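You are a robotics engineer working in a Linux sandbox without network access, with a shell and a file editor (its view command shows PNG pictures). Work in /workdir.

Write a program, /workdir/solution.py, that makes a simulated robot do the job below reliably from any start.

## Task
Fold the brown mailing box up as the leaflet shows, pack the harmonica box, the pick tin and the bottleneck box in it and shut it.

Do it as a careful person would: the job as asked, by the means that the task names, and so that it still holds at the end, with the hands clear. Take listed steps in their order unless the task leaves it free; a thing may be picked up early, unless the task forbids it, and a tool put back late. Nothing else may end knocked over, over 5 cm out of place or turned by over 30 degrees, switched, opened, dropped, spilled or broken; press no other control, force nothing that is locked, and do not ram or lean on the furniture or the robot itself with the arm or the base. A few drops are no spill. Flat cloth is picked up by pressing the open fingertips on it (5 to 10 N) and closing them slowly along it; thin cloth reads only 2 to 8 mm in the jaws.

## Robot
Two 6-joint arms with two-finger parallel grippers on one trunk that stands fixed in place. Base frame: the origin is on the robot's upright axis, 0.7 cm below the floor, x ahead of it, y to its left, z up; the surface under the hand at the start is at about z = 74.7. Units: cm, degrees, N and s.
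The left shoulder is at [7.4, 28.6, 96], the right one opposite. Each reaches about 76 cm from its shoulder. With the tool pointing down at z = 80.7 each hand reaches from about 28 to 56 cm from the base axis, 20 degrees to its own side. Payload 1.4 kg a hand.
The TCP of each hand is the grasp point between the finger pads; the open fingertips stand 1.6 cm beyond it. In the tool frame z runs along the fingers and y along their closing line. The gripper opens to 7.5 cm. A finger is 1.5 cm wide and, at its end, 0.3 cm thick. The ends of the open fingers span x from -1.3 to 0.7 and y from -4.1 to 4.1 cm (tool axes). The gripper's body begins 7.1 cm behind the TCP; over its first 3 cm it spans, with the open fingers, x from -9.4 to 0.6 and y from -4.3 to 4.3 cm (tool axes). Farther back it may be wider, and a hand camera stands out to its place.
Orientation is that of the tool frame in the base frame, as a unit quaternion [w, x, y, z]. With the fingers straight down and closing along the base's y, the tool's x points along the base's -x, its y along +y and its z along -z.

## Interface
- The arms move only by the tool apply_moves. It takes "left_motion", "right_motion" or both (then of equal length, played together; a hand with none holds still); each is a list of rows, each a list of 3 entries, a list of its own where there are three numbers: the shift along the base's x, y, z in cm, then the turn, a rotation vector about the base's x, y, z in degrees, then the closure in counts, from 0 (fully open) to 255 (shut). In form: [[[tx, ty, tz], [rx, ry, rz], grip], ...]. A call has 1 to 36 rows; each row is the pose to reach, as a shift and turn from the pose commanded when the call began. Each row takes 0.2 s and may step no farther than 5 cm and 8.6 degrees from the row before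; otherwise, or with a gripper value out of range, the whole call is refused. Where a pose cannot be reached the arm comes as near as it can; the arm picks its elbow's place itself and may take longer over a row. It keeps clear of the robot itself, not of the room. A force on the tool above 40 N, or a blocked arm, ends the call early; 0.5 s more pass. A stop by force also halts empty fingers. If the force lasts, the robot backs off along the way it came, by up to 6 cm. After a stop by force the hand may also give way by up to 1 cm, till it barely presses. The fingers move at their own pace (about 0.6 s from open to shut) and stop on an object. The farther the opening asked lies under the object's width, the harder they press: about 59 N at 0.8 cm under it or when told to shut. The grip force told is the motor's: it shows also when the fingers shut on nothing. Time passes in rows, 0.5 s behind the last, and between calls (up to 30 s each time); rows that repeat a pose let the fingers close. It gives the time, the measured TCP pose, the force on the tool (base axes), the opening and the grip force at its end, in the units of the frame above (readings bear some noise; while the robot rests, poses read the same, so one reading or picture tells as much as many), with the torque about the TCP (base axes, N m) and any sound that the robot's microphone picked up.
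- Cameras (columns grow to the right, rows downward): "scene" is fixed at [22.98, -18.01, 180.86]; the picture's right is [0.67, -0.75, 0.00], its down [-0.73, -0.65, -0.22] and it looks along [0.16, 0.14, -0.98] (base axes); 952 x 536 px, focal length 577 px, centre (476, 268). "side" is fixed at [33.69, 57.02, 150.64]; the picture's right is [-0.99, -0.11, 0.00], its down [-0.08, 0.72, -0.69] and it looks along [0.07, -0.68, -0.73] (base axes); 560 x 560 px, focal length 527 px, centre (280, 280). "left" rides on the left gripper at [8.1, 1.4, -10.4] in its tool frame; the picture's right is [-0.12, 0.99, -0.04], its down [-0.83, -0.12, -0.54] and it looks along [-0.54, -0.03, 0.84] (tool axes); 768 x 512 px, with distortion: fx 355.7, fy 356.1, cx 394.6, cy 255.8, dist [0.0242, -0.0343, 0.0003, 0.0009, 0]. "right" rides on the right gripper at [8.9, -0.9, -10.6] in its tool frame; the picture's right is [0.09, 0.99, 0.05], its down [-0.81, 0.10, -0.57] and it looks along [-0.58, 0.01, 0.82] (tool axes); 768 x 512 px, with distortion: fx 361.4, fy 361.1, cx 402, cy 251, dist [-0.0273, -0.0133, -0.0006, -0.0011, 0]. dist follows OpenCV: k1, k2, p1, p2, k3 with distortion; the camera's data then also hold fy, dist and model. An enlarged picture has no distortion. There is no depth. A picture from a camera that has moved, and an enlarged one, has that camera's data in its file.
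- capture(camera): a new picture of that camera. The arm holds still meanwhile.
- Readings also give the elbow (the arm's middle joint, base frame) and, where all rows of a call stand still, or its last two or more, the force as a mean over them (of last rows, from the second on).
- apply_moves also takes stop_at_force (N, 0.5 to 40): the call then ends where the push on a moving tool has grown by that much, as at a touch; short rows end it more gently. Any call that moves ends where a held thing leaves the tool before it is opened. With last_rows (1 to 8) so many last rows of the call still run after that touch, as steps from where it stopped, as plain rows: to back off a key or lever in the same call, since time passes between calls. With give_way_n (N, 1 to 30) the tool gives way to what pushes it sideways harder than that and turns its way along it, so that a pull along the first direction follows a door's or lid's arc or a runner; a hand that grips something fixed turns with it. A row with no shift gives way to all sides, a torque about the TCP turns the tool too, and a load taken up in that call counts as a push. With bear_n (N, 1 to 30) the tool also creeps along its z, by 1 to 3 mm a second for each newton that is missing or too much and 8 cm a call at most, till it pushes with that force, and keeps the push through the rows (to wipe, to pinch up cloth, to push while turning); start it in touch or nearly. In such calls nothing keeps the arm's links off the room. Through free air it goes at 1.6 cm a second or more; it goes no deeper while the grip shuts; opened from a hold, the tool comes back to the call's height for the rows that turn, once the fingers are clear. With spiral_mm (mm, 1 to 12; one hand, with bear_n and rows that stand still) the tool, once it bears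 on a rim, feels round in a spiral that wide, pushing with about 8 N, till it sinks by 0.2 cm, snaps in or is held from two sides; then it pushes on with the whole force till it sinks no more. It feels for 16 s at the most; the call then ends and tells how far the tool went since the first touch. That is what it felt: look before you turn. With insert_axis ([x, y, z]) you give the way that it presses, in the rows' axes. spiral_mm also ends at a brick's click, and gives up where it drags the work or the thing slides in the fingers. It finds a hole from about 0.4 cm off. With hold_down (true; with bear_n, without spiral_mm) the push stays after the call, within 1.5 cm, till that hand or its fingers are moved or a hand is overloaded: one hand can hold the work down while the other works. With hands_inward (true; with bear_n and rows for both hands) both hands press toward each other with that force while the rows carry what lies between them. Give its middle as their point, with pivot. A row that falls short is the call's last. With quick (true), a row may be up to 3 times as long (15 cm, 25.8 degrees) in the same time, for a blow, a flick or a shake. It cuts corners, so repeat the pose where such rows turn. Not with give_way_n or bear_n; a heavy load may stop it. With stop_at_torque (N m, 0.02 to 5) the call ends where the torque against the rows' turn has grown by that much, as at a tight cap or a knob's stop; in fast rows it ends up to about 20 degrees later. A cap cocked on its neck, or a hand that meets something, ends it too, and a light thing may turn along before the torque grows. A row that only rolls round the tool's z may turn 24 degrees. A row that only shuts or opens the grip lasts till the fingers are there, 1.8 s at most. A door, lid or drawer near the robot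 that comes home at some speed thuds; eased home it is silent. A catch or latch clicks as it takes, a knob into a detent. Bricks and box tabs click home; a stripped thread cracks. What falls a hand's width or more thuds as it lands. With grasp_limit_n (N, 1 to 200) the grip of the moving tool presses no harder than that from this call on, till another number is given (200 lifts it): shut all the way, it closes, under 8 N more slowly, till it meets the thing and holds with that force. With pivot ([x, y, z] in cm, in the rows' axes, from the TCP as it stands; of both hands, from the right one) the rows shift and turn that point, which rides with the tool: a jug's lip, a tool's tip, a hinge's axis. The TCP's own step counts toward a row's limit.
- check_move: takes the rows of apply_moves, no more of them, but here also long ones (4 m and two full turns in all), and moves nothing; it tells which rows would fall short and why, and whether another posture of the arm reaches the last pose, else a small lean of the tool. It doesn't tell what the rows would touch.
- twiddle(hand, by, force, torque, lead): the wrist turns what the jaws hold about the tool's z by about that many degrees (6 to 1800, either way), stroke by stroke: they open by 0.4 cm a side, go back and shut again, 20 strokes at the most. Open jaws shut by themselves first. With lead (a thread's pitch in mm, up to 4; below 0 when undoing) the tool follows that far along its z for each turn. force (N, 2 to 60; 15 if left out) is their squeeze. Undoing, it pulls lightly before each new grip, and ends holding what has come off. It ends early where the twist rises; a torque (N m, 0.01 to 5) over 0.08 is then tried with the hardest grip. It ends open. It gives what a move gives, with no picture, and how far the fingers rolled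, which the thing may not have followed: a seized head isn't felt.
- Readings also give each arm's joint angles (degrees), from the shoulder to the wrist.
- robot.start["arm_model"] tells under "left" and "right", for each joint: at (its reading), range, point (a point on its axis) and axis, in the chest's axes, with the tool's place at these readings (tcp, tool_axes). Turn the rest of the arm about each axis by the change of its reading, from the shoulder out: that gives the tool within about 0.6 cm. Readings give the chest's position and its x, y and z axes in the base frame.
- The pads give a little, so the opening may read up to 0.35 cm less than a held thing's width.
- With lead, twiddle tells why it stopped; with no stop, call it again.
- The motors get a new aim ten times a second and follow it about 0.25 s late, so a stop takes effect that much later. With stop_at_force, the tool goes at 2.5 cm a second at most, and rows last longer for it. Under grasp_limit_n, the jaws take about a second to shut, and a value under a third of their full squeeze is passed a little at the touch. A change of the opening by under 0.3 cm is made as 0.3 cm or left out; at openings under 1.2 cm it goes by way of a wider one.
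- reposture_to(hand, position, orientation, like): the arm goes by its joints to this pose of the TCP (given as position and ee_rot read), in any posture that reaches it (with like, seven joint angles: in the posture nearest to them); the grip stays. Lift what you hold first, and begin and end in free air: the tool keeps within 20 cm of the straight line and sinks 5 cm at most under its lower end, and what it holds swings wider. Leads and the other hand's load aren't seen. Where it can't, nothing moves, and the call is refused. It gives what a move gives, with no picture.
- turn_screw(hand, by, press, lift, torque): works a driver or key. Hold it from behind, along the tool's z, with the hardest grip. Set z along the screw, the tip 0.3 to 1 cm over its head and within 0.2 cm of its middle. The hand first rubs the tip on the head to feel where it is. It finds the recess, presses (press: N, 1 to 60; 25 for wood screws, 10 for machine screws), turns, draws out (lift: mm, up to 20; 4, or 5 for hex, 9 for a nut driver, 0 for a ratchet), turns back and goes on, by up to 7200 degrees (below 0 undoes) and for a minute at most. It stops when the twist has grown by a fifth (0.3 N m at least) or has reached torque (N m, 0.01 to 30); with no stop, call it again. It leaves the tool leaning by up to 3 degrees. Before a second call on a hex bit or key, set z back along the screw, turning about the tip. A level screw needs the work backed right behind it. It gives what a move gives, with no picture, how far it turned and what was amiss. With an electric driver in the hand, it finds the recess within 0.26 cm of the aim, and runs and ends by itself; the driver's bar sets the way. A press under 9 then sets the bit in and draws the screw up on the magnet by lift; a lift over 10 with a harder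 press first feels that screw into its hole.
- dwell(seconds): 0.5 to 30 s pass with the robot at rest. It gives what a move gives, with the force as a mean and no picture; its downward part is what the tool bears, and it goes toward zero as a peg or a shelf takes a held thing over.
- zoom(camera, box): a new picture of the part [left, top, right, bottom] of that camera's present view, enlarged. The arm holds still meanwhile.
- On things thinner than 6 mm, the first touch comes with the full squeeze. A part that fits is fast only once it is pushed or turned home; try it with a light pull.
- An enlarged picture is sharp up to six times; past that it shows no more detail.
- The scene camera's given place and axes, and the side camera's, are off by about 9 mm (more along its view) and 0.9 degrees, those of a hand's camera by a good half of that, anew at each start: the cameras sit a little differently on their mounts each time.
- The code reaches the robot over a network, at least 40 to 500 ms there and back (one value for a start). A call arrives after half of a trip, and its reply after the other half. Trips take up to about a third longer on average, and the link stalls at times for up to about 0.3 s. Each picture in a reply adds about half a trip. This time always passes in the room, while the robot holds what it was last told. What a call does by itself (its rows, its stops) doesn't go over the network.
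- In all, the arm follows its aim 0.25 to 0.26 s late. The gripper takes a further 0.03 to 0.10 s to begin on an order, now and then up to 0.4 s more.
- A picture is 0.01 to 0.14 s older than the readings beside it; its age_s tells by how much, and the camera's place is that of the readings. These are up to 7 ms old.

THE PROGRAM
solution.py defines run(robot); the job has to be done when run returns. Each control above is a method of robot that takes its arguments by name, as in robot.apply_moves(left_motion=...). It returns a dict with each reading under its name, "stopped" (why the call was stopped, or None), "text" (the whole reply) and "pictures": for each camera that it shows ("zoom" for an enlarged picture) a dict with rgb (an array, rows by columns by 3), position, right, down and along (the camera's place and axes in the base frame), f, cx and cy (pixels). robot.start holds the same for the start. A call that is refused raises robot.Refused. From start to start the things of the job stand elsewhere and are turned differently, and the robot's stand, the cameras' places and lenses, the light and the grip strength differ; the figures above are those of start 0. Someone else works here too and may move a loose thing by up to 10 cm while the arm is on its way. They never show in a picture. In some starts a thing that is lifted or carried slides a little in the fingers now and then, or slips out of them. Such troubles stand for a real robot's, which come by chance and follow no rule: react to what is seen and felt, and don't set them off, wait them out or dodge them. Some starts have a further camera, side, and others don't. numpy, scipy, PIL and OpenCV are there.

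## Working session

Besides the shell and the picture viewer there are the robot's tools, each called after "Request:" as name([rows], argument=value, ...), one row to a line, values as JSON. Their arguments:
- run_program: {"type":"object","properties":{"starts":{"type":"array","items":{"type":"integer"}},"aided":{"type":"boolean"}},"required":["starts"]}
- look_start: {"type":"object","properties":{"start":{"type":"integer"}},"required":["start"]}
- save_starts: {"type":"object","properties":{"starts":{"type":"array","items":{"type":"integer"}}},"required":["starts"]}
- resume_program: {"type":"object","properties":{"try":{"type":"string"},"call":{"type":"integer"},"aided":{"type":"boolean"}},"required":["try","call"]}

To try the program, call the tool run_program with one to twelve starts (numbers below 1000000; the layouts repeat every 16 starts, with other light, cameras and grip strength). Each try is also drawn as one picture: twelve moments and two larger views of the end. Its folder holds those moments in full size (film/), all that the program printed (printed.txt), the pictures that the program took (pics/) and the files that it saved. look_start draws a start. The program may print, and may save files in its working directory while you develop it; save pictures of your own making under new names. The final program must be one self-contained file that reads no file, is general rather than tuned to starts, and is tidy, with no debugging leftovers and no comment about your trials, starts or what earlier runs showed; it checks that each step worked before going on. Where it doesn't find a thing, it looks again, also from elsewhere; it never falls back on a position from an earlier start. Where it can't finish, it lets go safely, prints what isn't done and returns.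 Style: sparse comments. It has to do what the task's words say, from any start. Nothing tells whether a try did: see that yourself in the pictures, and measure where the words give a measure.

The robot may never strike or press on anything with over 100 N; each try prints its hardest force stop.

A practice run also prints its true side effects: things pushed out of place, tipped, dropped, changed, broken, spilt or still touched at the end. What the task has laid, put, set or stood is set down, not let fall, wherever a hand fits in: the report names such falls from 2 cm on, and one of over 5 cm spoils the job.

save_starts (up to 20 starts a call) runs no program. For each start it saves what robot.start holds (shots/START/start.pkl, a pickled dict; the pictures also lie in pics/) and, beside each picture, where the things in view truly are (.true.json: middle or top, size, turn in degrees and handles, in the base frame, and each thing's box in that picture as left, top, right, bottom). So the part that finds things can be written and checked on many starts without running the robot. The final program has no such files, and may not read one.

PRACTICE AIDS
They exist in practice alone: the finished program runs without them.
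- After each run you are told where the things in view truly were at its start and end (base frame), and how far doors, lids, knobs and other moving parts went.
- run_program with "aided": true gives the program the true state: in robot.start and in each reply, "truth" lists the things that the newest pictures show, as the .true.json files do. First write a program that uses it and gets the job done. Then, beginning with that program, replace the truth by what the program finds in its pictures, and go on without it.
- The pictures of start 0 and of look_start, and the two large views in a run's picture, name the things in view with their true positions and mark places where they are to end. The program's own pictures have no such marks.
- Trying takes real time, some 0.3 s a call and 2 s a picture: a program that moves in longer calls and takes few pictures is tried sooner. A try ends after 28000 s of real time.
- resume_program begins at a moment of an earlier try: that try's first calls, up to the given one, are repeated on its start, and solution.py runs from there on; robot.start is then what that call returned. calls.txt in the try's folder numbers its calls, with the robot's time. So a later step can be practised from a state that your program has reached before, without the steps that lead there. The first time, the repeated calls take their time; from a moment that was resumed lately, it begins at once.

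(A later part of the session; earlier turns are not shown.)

View /workdir/tmp/sc0.png

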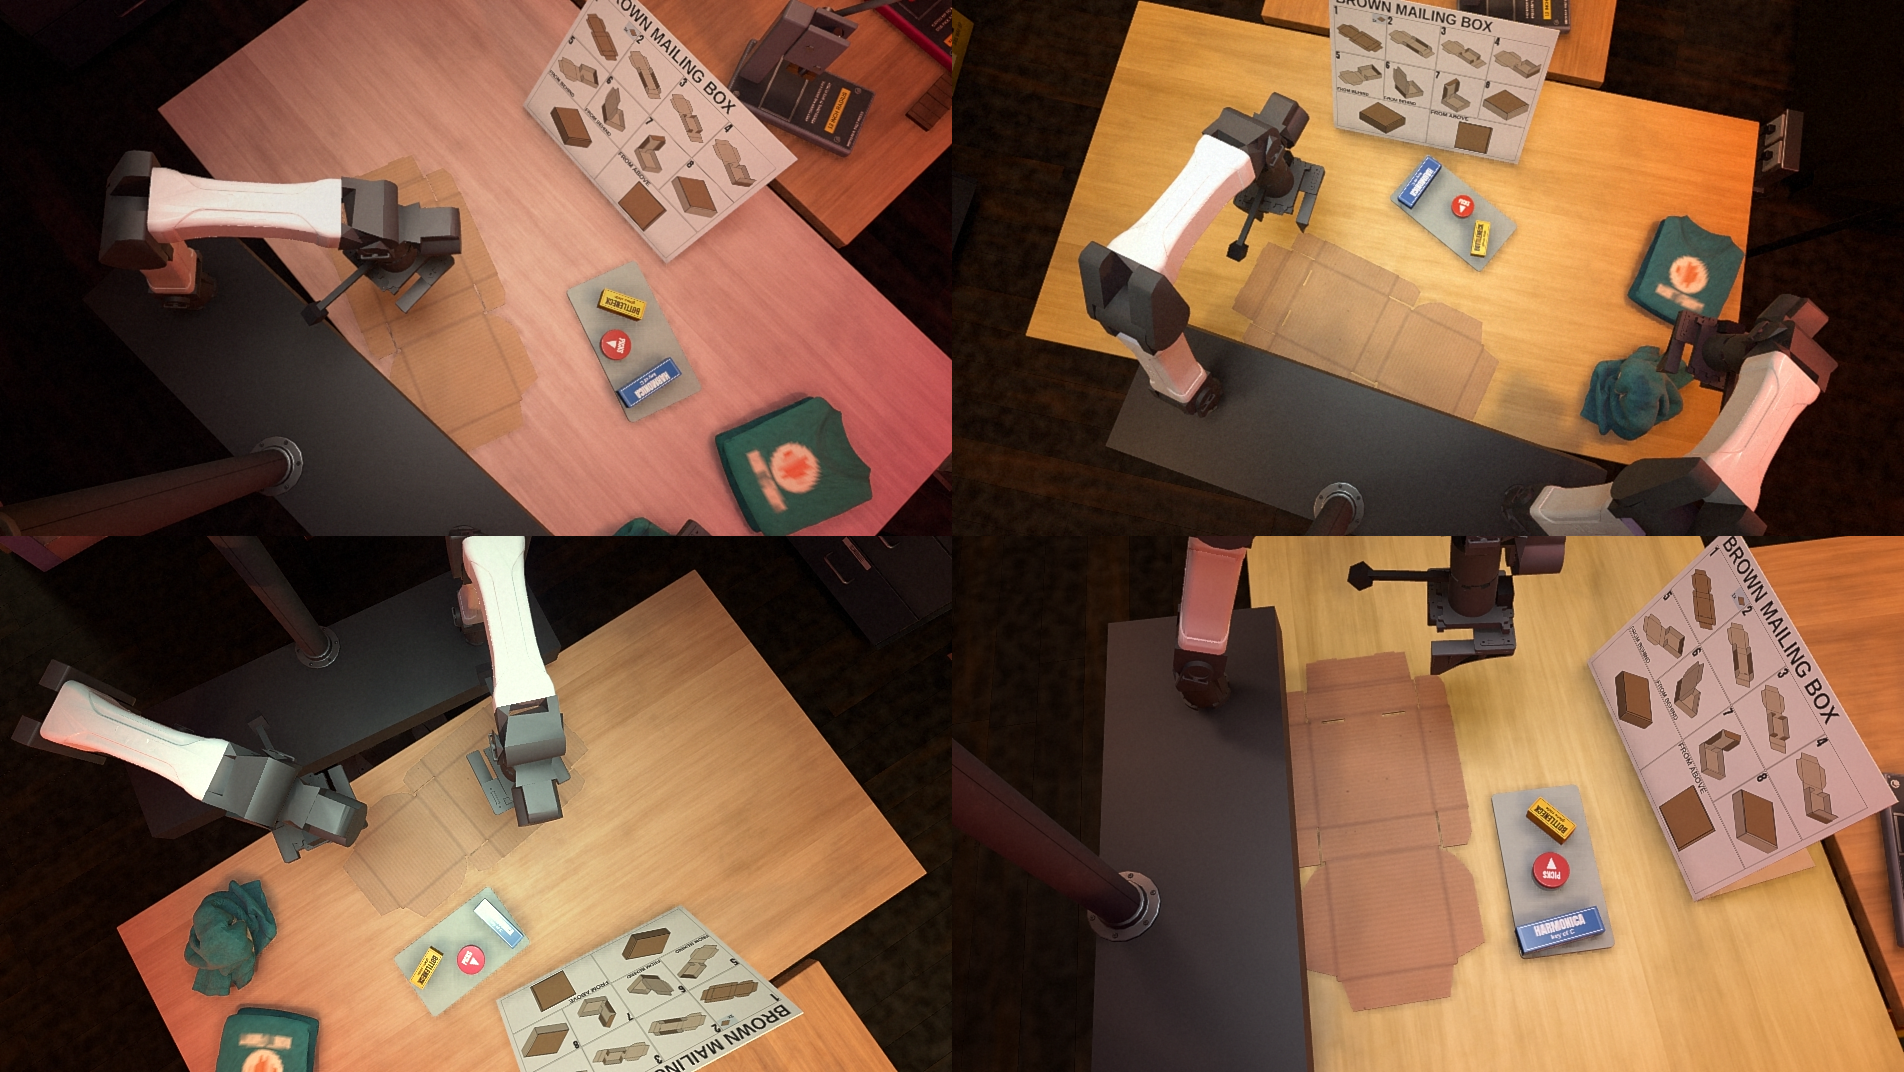

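View /workdir/tmp/sc1.png

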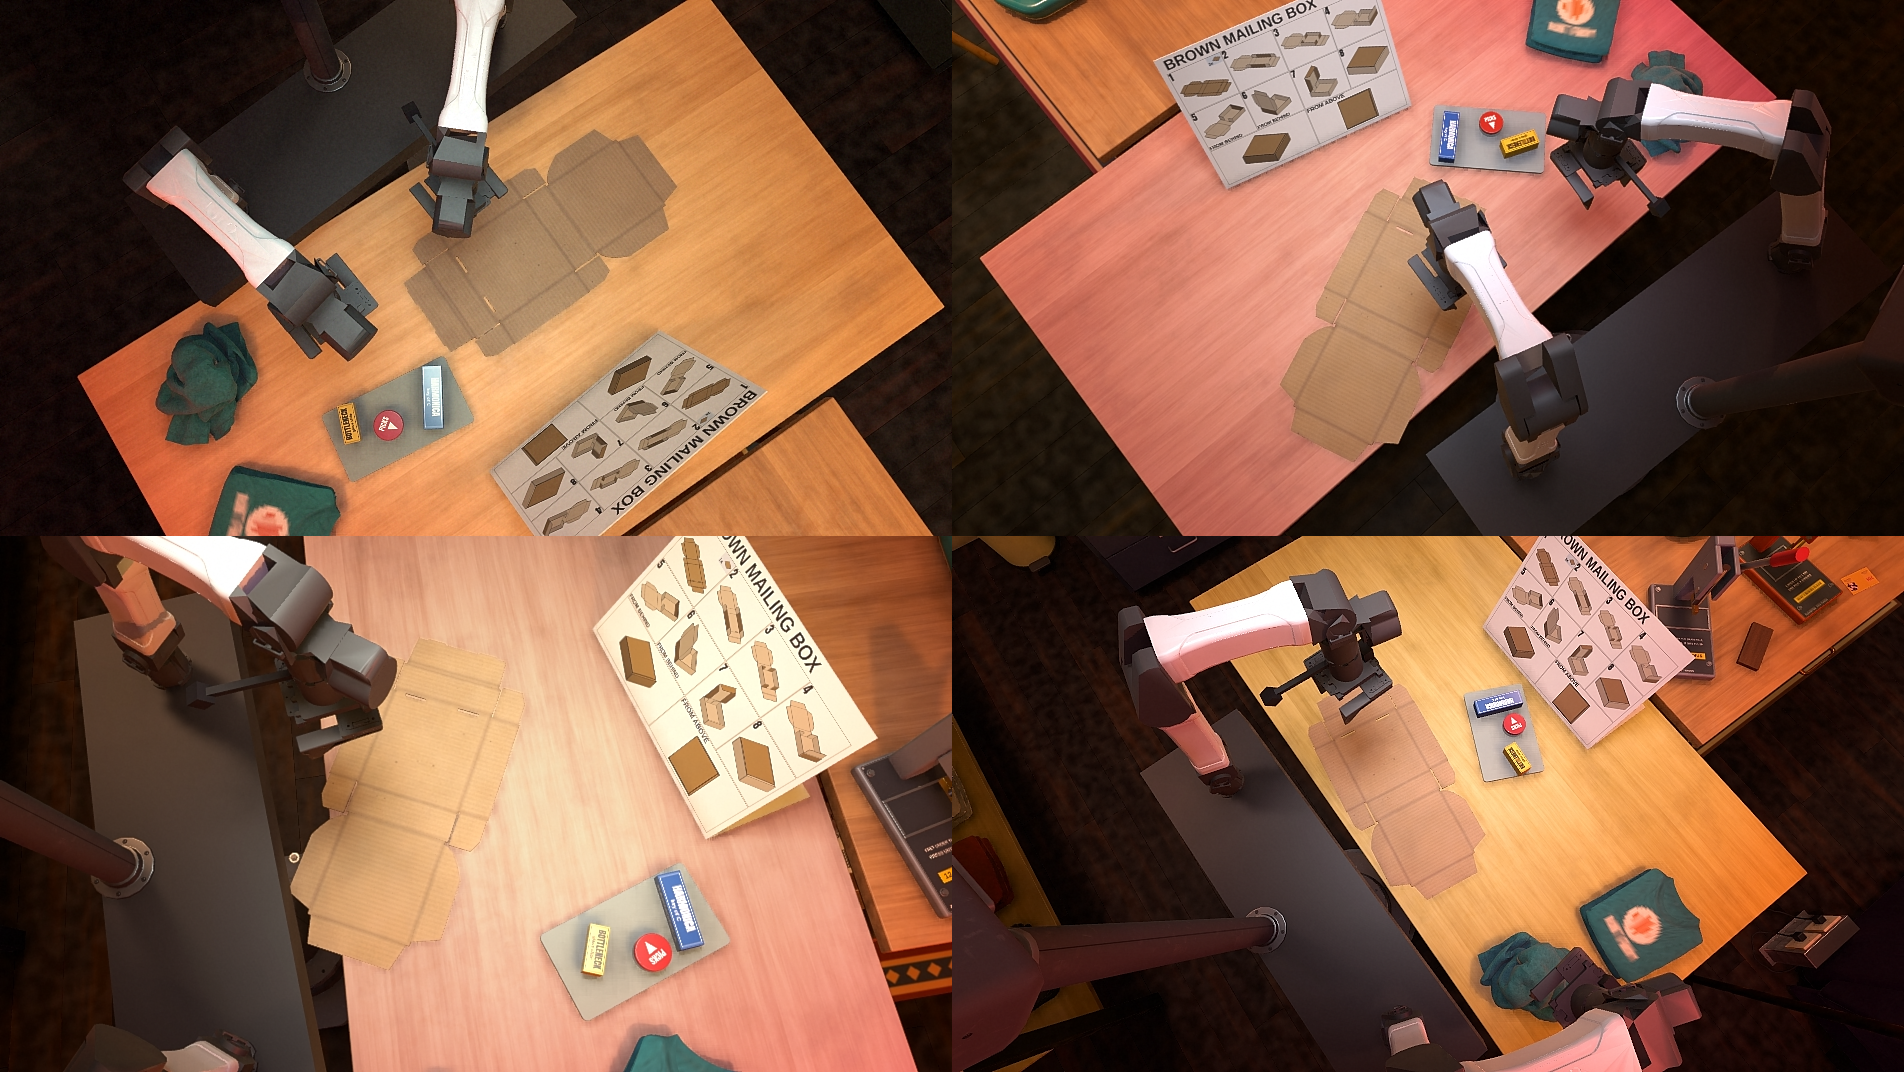

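View /workdir/tmp/sc3.png

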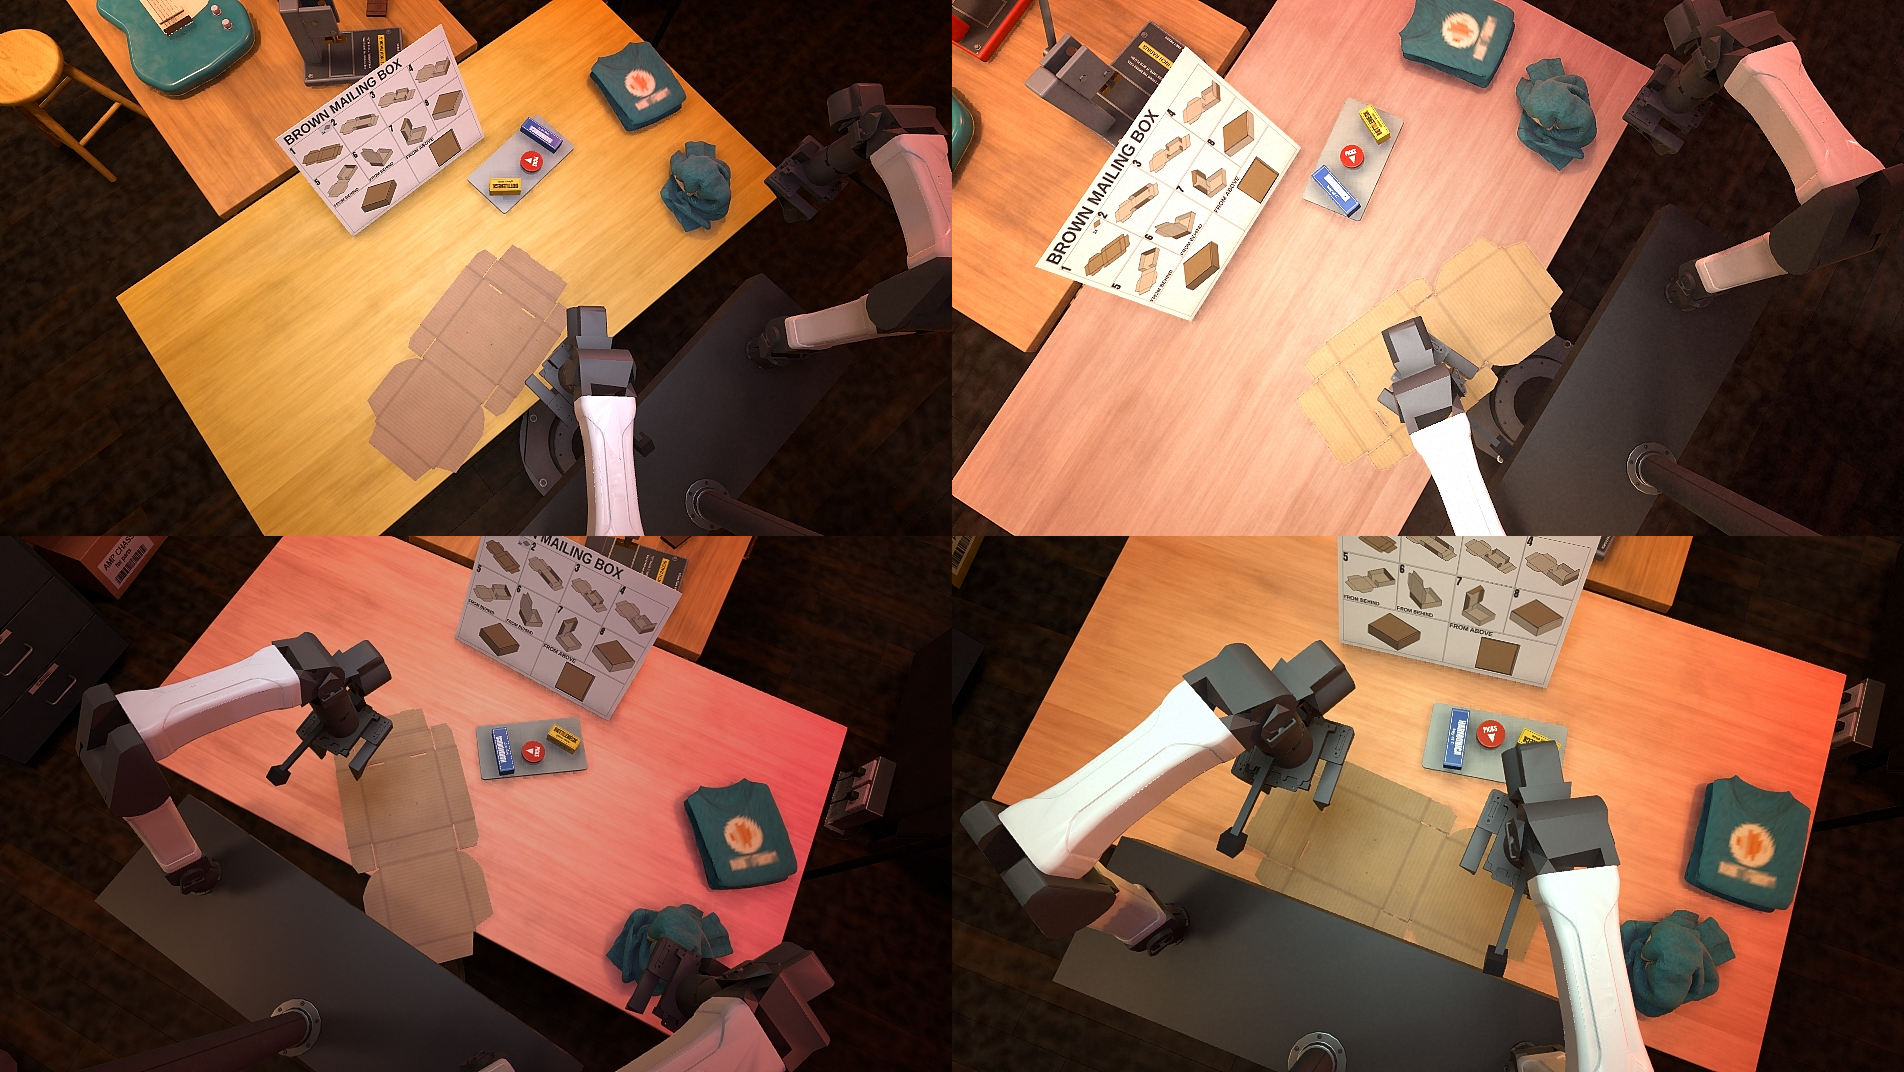

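```bash
cd /workdir; cat > solution.py <<'EOF'
import numpy as np, json, cv2
def run(robot):
    print(json.dumps(robot.start.get('truth'),indent=0)[:100])
    print(dir(robot))
    for k,b in enumerate([[200,0,470,190],[205,50,335,145],[320,0,450,85],[290,50,420,150],[310,160,550,470],[380,170,490,260],[320,350,480,470],[340,280,520,400]]):
        r=robot.zoom(camera='scene',box=b)
        print(r['text'])
    print(json.dumps(r.get('truth')))
EOF
```

```text
(no output)
```

Request:
run_program(starts=[5], aided=true)

```text
start 5: the program ran to its end; ended at 3 s after 8 calls; force stops 0; side effects: none; picture: runs/002_start5/film.png
truly, at the start (base frame, cm): brown mailing box middle [45.8, 26.3, 73.3], turned 28.0 degrees; harmonica box middle [64.6, 2.2, 75.2], turned 137.0 degrees; brown mailing box inside top [45.8, 26.5, 73.5], turned 28.0 degrees; pick tin middle [61.9, -6.6, 75.1], turned -110.0 degrees; bottleneck box middle [54.8, -8.4, 75.6], turned 73.0 degrees; brown mailing box left side middle [36.0, 21.0, 73.3], turned to 0.0 degrees (shut 90.0, open 0.0); brown mailing box left back ear middle [30.5, 31.3, 73.3], turned to 0.0 degrees (shut 90.0, open 0.0); brown mailing box left front ear middle [41.5, 10.7, 73.3], turned to -0.0 degrees (shut 90.0, open 0.0); brown mailing box back wall middle [40.3, 36.7, 73.3], turned to -0.0 degrees (shut 90.0, open 0.0); brown mailing box front wall middle [51.4, 16.0, 73.3], turned to -0.0 degrees (shut 90.0, open 0.0); brown mailing box left lid wing middle [25.9, 42.0, 73.3], turned to 0.0 degrees (shut 90.0, open 0.0); brown mailing box wall top middle [52.7, 13.5, 73.3], turned to -0.0 degrees (shut 90.0, open 0.0); brown mailing box inner wall middle [54.1, 10.9, 73.3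], turned to -0.0 degrees (shut 90.0, open 0.0); brown mailing box lid middle [35.0, 46.6, 73.3], turned to 0.0 degrees (shut 90.0, open 0.0); brown mailing box right side middle [55.7, 31.6, 73.3], turned to 0.0 degrees (shut 90.0, open 0.0); order board middle [60.1, -4.6, 73.6], turned -41.0 degrees
truly, at the end (base frame, cm): brown mailing box middle [45.8, 26.3, 73.3], turned 28.0 degrees; harmonica box middle [64.6, 2.2, 75.2], turned 137.0 degrees; brown mailing box inside top [45.8, 26.5, 73.5], turned 28.0 degrees; pick tin middle [61.9, -6.6, 75.1], turned -110.0 degrees; bottleneck box middle [54.8, -8.4, 75.6], turned 73.0 degrees; brown mailing box left side middle [36.0, 21.0, 73.3], turned to 0.0 degrees (shut 90.0, open 0.0); brown mailing box left back ear middle [30.5, 31.3, 73.3], turned to 0.0 degrees (shut 90.0, open 0.0); brown mailing box left front ear middle [41.5, 10.7, 73.3], turned to -0.0 degrees (shut 90.0, open 0.0); brown mailing box back wall middle [40.3, 36.7, 73.3], turned to -0.0 degrees (shut 90.0, open 0.0); brown mailing box front wall middle [51.4, 16.0, 73.3], turned to -0.0 degrees (shut 90.0, open 0.0); brown mailing box left lid wing middle [25.9, 42.0, 73.3], turned to 0.0 degrees (shut 90.0, open 0.0); brown mailing box wall top middle [52.7, 13.5, 73.3], turned to -0.0 degrees (shut 90.0, open 0.0); brown mailing box inner wall middle [54.1, 10.9, 73.3], turned to -0.0 degrees (shut 90.0, open 0.0); brown mailing box lid middle [35.0, 46.6, 73.3], turned to 0.0 degrees (shut 90.0, open 0.0); brown mailing box right side middle [55.7, 31.6, 73.3], turned to 0.0 degrees (shut 90.0, open 0.0); order board middle [60.1, -4.6, 73.6], turned -41.0 degrees
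truly, parts that move: brown mailing box left side turns from 90 (shut) to 0 (open) degrees: 0 at the start, 0 to 0 on the way, 0 at the end; brown mailing box left back ear turns from 90 (shut) to 0 (open) degrees: 0 at the start, 0 to 0 on the way, 0 at the end; brown mailing box left front ear turns from 90 (shut) to 0 (open) degrees: -0 at the start, -0 to -0 on the way, -0 at the end; brown mailing box back wall turns from 90 (shut) to 0 (open) degrees: -0 at the start, -0 to -0 on the way, -0 at the end; brown mailing box front wall turns from 90 (shut) to 0 (open) degrees: -0 at the start, -0 to -0 on the way, -0 at the end; brown mailing box left lid wing turns from 90 (shut) to 0 (open) degrees: 0 at the start, 0 to 0 on the way, 0 at the end; brown mailing box wall top turns from 90 (shut) to 0 (open) degrees: -0 at the start, -0 to -0 on the way, -0 at the end; brown mailing box inner wall turns from 90 (shut) to 0 (open) degrees: -0 at the start, -0 to -0 on the way, -0 at the end
74.1, 76.4]}, {"name": "brown mailing box inside", "top": [45.8, 26.5, 73.5], "size": [14.6, 14.6], "yaw": 28.0}, {"name": "pick tin", "centre": [61.9, -6.6, 75.1], "size": [5.0, 5.0, 2.0], "yaw": -110.0, "tilt": 0, "foot_top_z": [74.1, 76.1]}, {"name": "bottleneck box", "centre": [54.8, -8.4, 75.6], "size": [7.3, 3.1, 3.1], "yaw": 73.0, "tilt": 0, "foot_top_z": [74.1, 77.1]}, {"name": "brown mailing box left side", "centre": [36.0, 21.0, 73.3], "moves": "turns", "axis": [-0.47, 0.88, 0.0], "pivot": [38.2, 22.3, 73.3], "now": 0.0, "shut_open": [90.0, 0.0]}, {"name": "brown mailing box left back ear", "centre": [30.5, 31.3, 73.3], "handles": [[30.3, 33.8, 73.3]], "moves": "turns", "axis": [0.88, 0.47, 0.0], "pivot": [31.7, 28.8, 73.3], "now": 0.0, "shut_open": [90.0, 0.0]}, {"name":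 "brown mailing box left front ear", "centre": [41.5, 10.7, 73.3], "handles": [[43.5, 9.2, 73.3]], "moves": "turns", "axis": [-0.88, -0.47, 0.0], "pivot": [40.1, 13.2, 73.3], "now": -0.0, "shut_open": [90.0, 0.0]}, {"name": "brown mailing box back wall", "centre": [40.3, 36.7, 73.3], "moves": "turns", "axis": [0.88, 0.47, 0.0], "pivot": [41.5, 34.4, 73.3], "now": -0.0, "shut_open": [90.0, 0.0]}, {"name": "brown mailing box front wall", "centre": [51.4, 16.0, 73.3], "moves": "turns", "axis": [-0.88, -0.47, 0.0], "pivot": [50.2, 18.3, 73.3], "now": -0.0, "shut_open": [90.0, 0.0]}, {"name": "brown mailing box left lid wing", "centre": [25.9, 42.0, 73.3], "handles": [[24.0, 42.4, 73.3]], "moves": "turns", "axis": [-0.47, 0.88, 0.0], "pivot": [27.8, 42.7, 73.3], "now": 0.0, "shut_open": [90.0, 0.0]}, {"name": "brown mailing box wall top", "centre": [52.7, 13.5, 73.3], "moves": "turns", "axis": [-0.88, -0.47, 0.0], "pivot": [52.6, 13.8, 73.3], "now": -0.0, "shut_open": [90.0, 0.0]}, {"name": "brown mailing box inner wall", "centre": [54.1, 10.9, 73.3], "handles": [[54.9, 9.4, 73.3]], "moves": "turns", "axis": [-0.88, -0.47, 0.0], "pivot": [52.9, 13.2, 73.3], "now": -0.0, "shut_open": [90.0, 0.0]}, {"name": "brown mailing box lid", "centre": [35.0, 46.6, 73.3], "moves": "turns", "axis": [0.88, 0.47, 0.0], "pivot": [39.1, 38.9, 73.3], "now": 0.0, "shut_open": [90.0, 0.0]}, {"name": "brown mailing box right side", "centre": [55.7, 31.6, 73.3], "moves": "turns", "axis": [0.47, -0.88, 0.0], "pivot": [53.5, 30.4, 73.3], "now": 0.0, "shut_open": [90.0, 0.0]}, {"name": "order board", "centre": [60.1, -4.6, 73.6], "size": [13.6, 23.6, 0.9], "yaw": -41.0, "tilt": 0, "foot_top_z": [73.2, 74.1]}]
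```

```bash
cd /workdir; ls -R runs/002_start5; head -c 2500 runs/002_start5/printed.txt; cat runs/002_start5/calls.txt; python3 -c "
import cv2,glob
for f in sorted(glob.glob('runs/002_start5/pics/*.png')+glob.glob('runs/002_start5/film/*')): print(f,cv2.imread(f).shape)"
```

```text
runs/002_start5:
calls.txt
film
film.png
pics
printed.txt
solution.py

runs/002_start5/film:
00_0s.png
01_0s.png
02_0s.png
03_0s.png
04_0s.png
05_0s.png
06_3s.png
07_3s.png
08_3s.png
09_3s.png
10_3s.png
11_3s.png

runs/002_start5/pics:
000_left.json
000_left.png
000_right.json
000_right.png
000_scene.json
000_scene.png
000_side.json
000_side.png
001_zoom.json
001_zoom.png
002_zoom.json
002_zoom.png
003_zoom.json
003_zoom.png
004_zoom.json
004_zoom.png
005_zoom.json
005_zoom.png
006_zoom.json
006_zoom.png
007_zoom.json
007_zoom.png
008_zoom.json
008_zoom.png
[
{
"name": "brown mailing box",
"centre": [
45.8,
26.3,
73.3
],
"size": [
17.3,
18.3,
0.3
],
"yaw":
['Refused', '__class__', '__copy__', '__deepcopy__', '__delattr__', '__dict__', '__dir__', '__doc__', '__eq__', '__firstlineno__', '__format__', '__ge__', '__getattr__', '__getattribute__', '__getstate__', '__gt__', '__hash__', '__init__', '__init_subclass__', '__le__', '__lt__', '__module__', '__ne__', '__new__', '__reduce__', '__reduce_ex__', '__repr__', '__setattr__', '__sizeof__', '__static_attributes__', '__str__', '__subclasshook__', '__weakref__', '_answer', '_n', 'start']
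2.82 times; it has an f, cx and cy of its own
5.64 times; it has an f, cx and cy of its own
6.31 times; it has an f, cx and cy of its own
5.36 times; it has an f, cx and cy of its own
1.73 times; it has an f, cx and cy of its own
5.96 times; it has an f, cx and cy of its own
4.47 times; it has an f, cx and cy of its own
4.47 times; it has an f, cx and cy of its own
[{"name": "brown mailing box", "centre": [45.8, 26.3, 73.3], "size": [17.3, 18.3, 0.3], "yaw": 28.0, "tilt": 0, "foot_top_z": [73.2, 73.5]}, {"name": "harmonica box", "centre": [64.6, 2.2, 75.2], "size": [10.5, 3.3, 2.4], "yaw": 137.0, "tilt": 0, "foot_top_z": [74.1, 76.4]}, {"name": "brown mailing box inside", "top": [45.8, 26.5, 73.5], "size": [14.6, 14.6], "yaw": 28.0}, {"name": "pick tin", "centre": [61.9, -6.6, 75.1], "size": [5.0, 5.0, 2.0], "yaw": -110.0, "tilt": 0, "foot_top_z": [74.1, 76.1]}, {"name": "bottleneck box", "centre": [54.8, -8.4, 75.6], "size": [7.3, 3.1, 3.1], "yaw": 73.0, "tilt": 0, "foot_top_z": [74.1, 77.1]}, {"name": "brown mailing box left side", "centre": [36.0, 21.0, 73.3], "moves": "turns", "axis": [-0.47, 0.88, 0.0], "pivot": [38.2, 22.3, 73.3], "now": 0.0, "shut_open": [90.0, 0.0]}, {"name": "brown mailing box left back ear", "centre": [30.5, 31.3, 73.3], "handles": [[30.3, 33.8, 73.3]], "moves": "turns", "axis": [0.88, 0.47, 0.0], "pivot": [31.7, 28.8, 73.3], "now": 0.0, "shut_open": [90.0, 0.0]}, {"name": "brown mailing box left front ear", "centre": [41.5, 10.7, 73.3], "handles": [[43.5, 9.2, 73.3]], "moves": "turns", "axis": [-0.88, -0.47, 0.0], "pivot": [40.1, 13.2, 73.3], "now": -0.0, "shut_open": [90.0, 0.0]}, {"name": "brown mailing box back wall", "centre": [40.3, 36.7, 73.3], "moves": "turns", "axis": [0.88, 0.47, 0.0], "pivot": [41.5, 34.4, 73.3], "now": -0.0, "shut_open":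 [90.0, 0.0]}, {"name": "brown mailing box front wall", "centre": [51.4, 16.0, 73.3], "moves": "turns", "axi1 0.2 s zoom
2 0.6 s zoom
3 0.9 s zoom
4 1.3 s zoom
5 1.7 s zoom
6 2.1 s zoom
7 2.4 s zoom
8 2.8 s zoom
runs/002_start5/film/00_0s.png (400, 640, 3)
runs/002_start5/film/01_0s.png (400, 640, 3)
runs/002_start5/film/02_0s.png (400, 640, 3)
runs/002_start5/film/03_0s.png (400, 640, 3)
runs/002_start5/film/04_0s.png (400, 640, 3)
runs/002_start5/film/05_0s.png (400, 640, 3)
runs/002_start5/film/06_3s.png (400, 640, 3)
runs/002_start5/film/07_3s.png (400, 640, 3)
runs/002_start5/film/08_3s.png (400, 640, 3)
runs/002_start5/film/09_3s.png (400, 640, 3)
runs/002_start5/film/10_3s.png (400, 640, 3)
runs/002_start5/film/11_3s.png (400, 640, 3)
runs/002_start5/pics/000_left.png (512, 768, 3)
runs/002_start5/pics/000_right.png (512, 768, 3)
runs/002_start5/pics/000_scene.png (536, 952, 3)
runs/002_start5/pics/000_side.png (560, 560, 3)
runs/002_start5/pics/001_zoom.png (536, 952, 3)
runs/002_start5/pics/002_zoom.png (536, 952, 3)
runs/002_start5/pics/003_zoom.png (536, 952, 3)
runs/002_start5/pics/004_zoom.png (536, 952, 3)
runs/002_start5/pics/005_zoom.png (536, 952, 3)
runs/002_start5/pics/006_zoom.png (536, 952, 3)
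runs/002_start5/pics/007_zoom.png (536, 952, 3)
runs/002_start5/pics/008_zoom.png (536, 952, 3)
```

```bash
cd /workdir; python3 -c "
import cv2,numpy as np
for k in range(2):
    ims=[cv2.imread(f'runs/002_start5/pics/00{s+1}_zoom.png') for s in range(4*k,4*k+4)]
    cv2.imwrite(f'tmp/z{k}.png',np.vstack([np.hstack(ims[:2]),np.hstack(ims[2:])]))
"
```

```text
(no output)
```

View /workdir/tmp/z0.png

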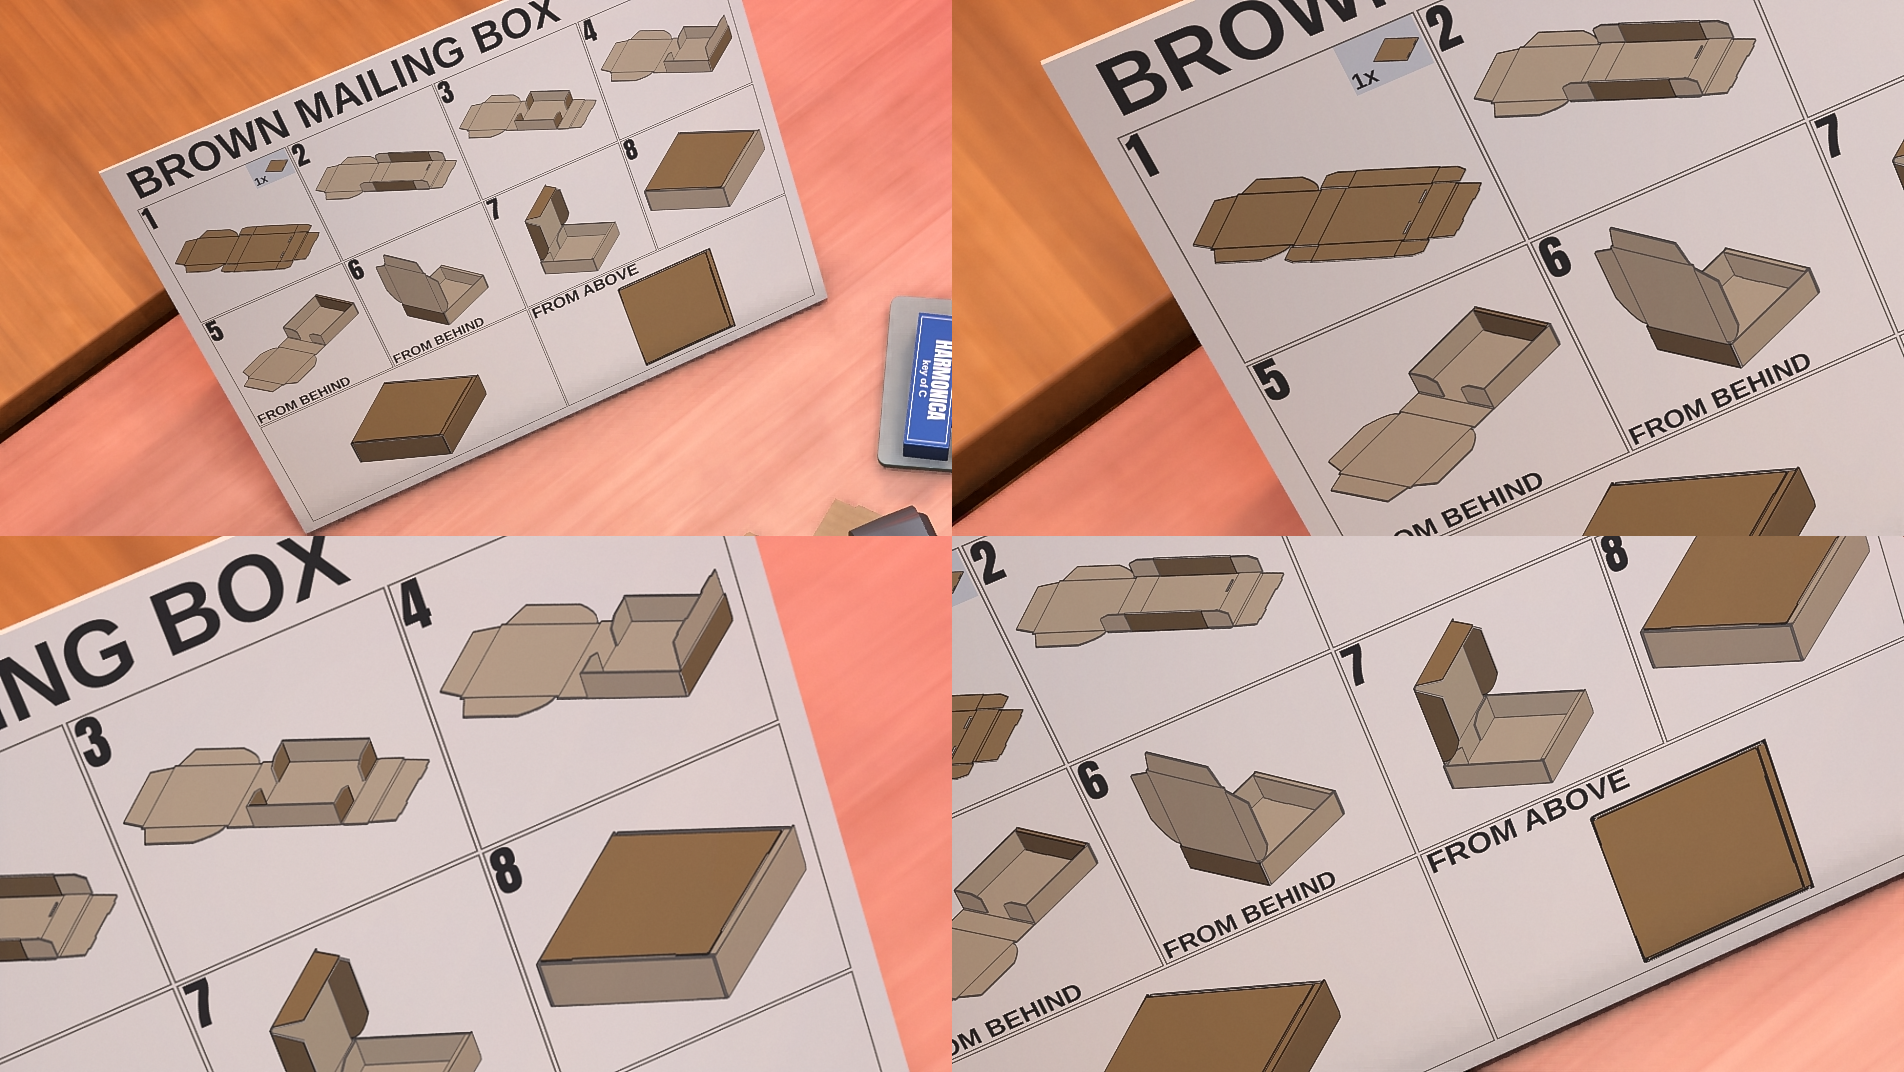

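View /workdir/tmp/z1.png

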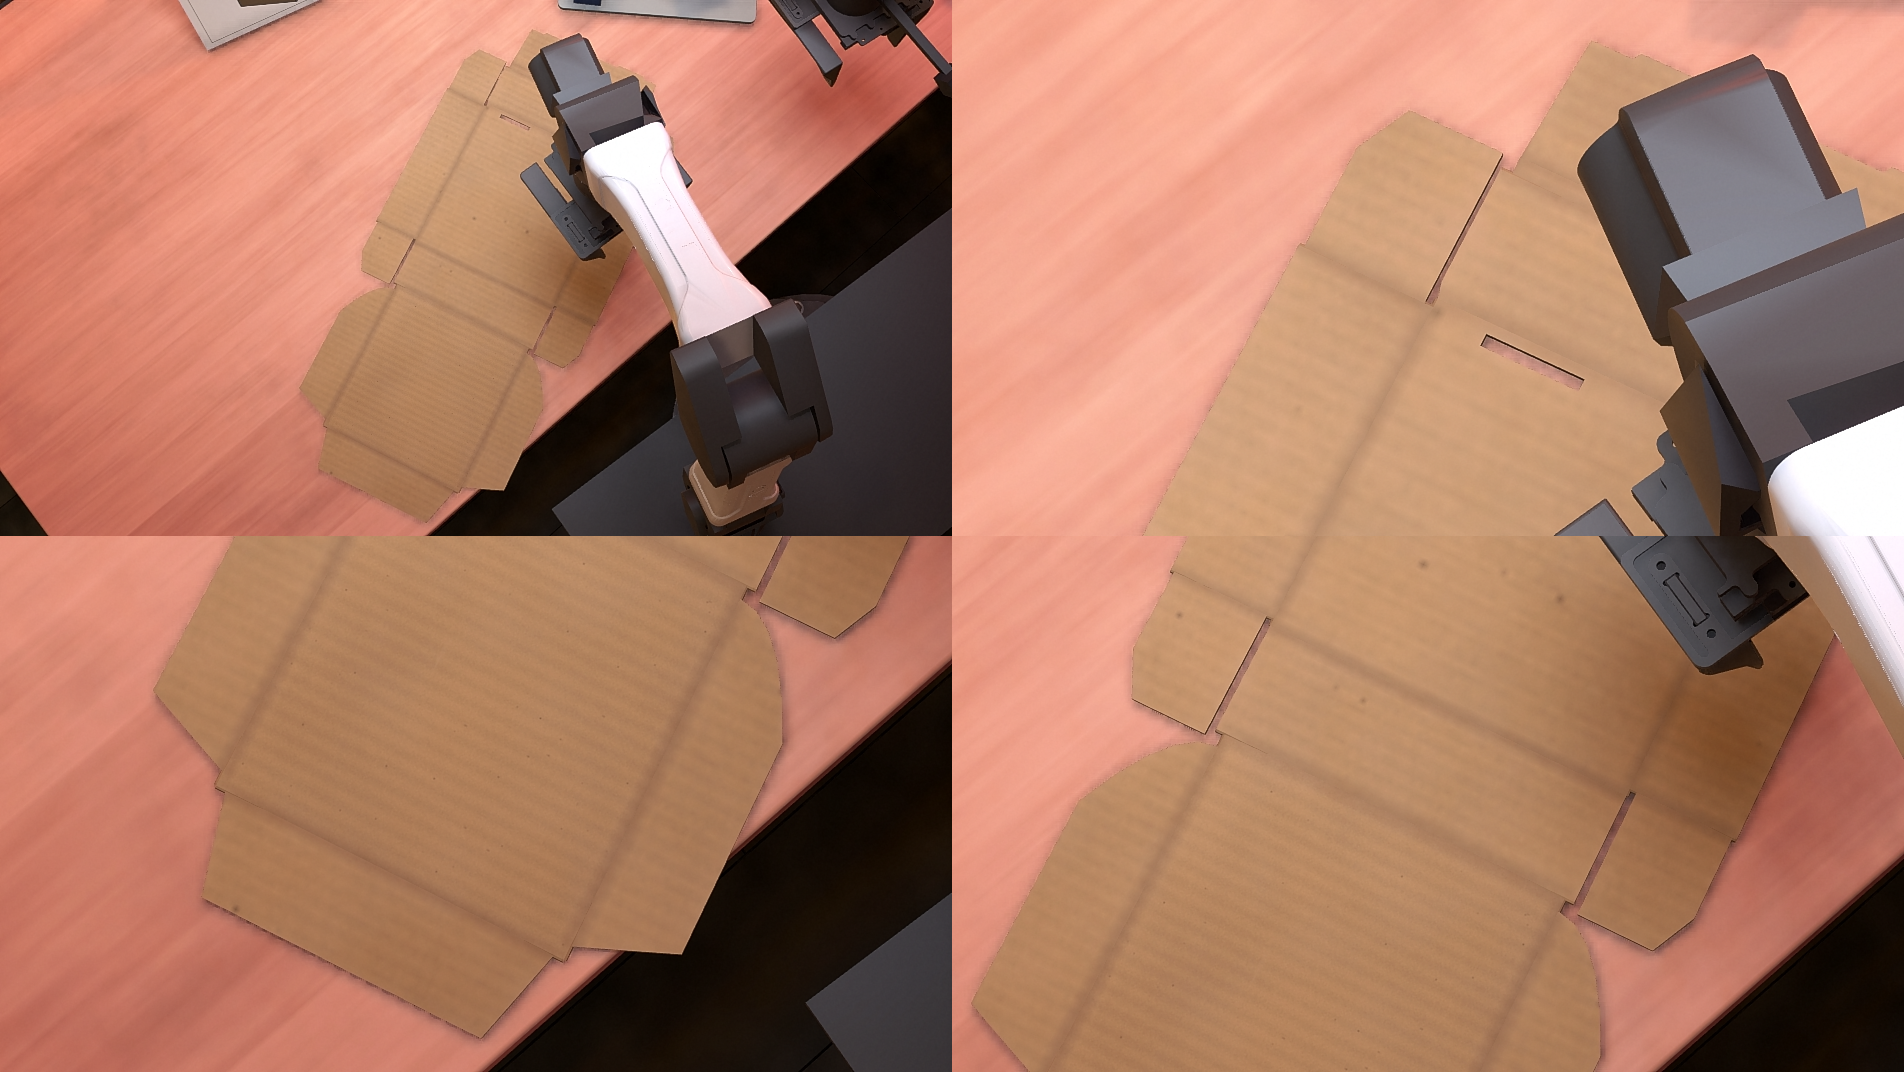

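View /workdir/runs/002_start5/film.png

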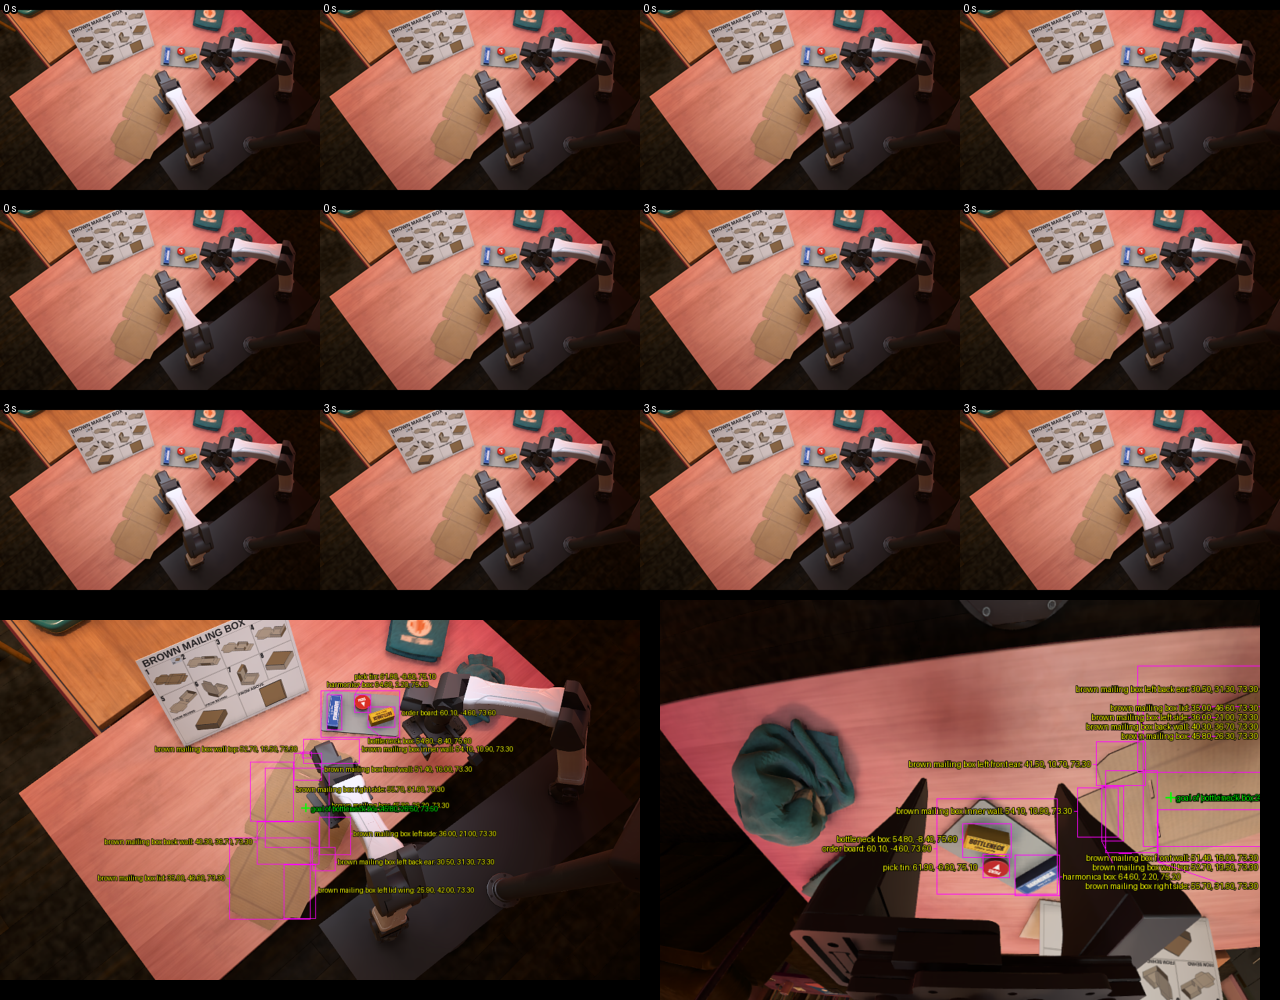

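Request:
save_starts(starts=[16,17,18,19,20,21,22,23,24,25,26,27,28,29,30,31])

```text
shots/16: start.pkl, pics/000_scene.true.json, pics/000_right.true.json, pics/000_left.true.json, pics/000_side.true.json
shots/17: start.pkl, pics/000_scene.true.json, pics/000_right.true.json, pics/000_left.true.json, pics/000_side.true.json
shots/18: start.pkl, pics/000_scene.true.json, pics/000_right.true.json, pics/000_left.true.json, pics/000_side.true.json
shots/19: start.pkl, pics/000_scene.true.json, pics/000_right.true.json, pics/000_left.true.json, pics/000_side.true.json
shots/20: start.pkl, pics/000_scene.true.json, pics/000_right.true.json, pics/000_left.true.json, pics/000_side.true.json
shots/21: start.pkl, pics/000_scene.true.json, pics/000_right.true.json, pics/000_left.true.json, pics/000_side.true.json
shots/22: start.pkl, pics/000_scene.true.json, pics/000_right.true.json, pics/000_left.true.json, pics/000_side.true.json
shots/23: start.pkl, pics/000_scene.true.json, pics/000_right.true.json, pics/000_left.true.json, pics/000_side.true.json
shots/24: start.pkl, pics/000_scene.true.json, pics/000_right.true.json, pics/000_left.true.json, pics/000_side.true.json
shots/25: start.pkl, pics/000_scene.true.json, pics/000_right.true.json, pics/000_left.true.json, pics/000_side.true.json
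shots/26: start.pkl, pics/000_scene.true.json, pics/000_right.true.json, pics/000_left.true.json, pics/000_side.true.json
shots/27: start.pkl, pics/000_scene.true.json, pics/000_right.true.json, pics/000_left.true.json, pics/000_side.true.json
shots/28: start.pkl, pics/000_scene.true.json, pics/000_right.true.json, pics/000_left.true.json, pics/000_side.true.json
shots/29: start.pkl, pics/000_scene.true.json, pics/000_right.true.json, pics/000_left.true.json, pics/000_side.true.json
shots/30: start.pkl, pics/000_scene.true.json, pics/000_right.true.json, pics/000_left.true.json, pics/000_side.true.json
shots/31: start.pkl, pics/000_scene.true.json, pics/000_right.true.json, pics/000_left.true.json, pics/000_side.true.json
```

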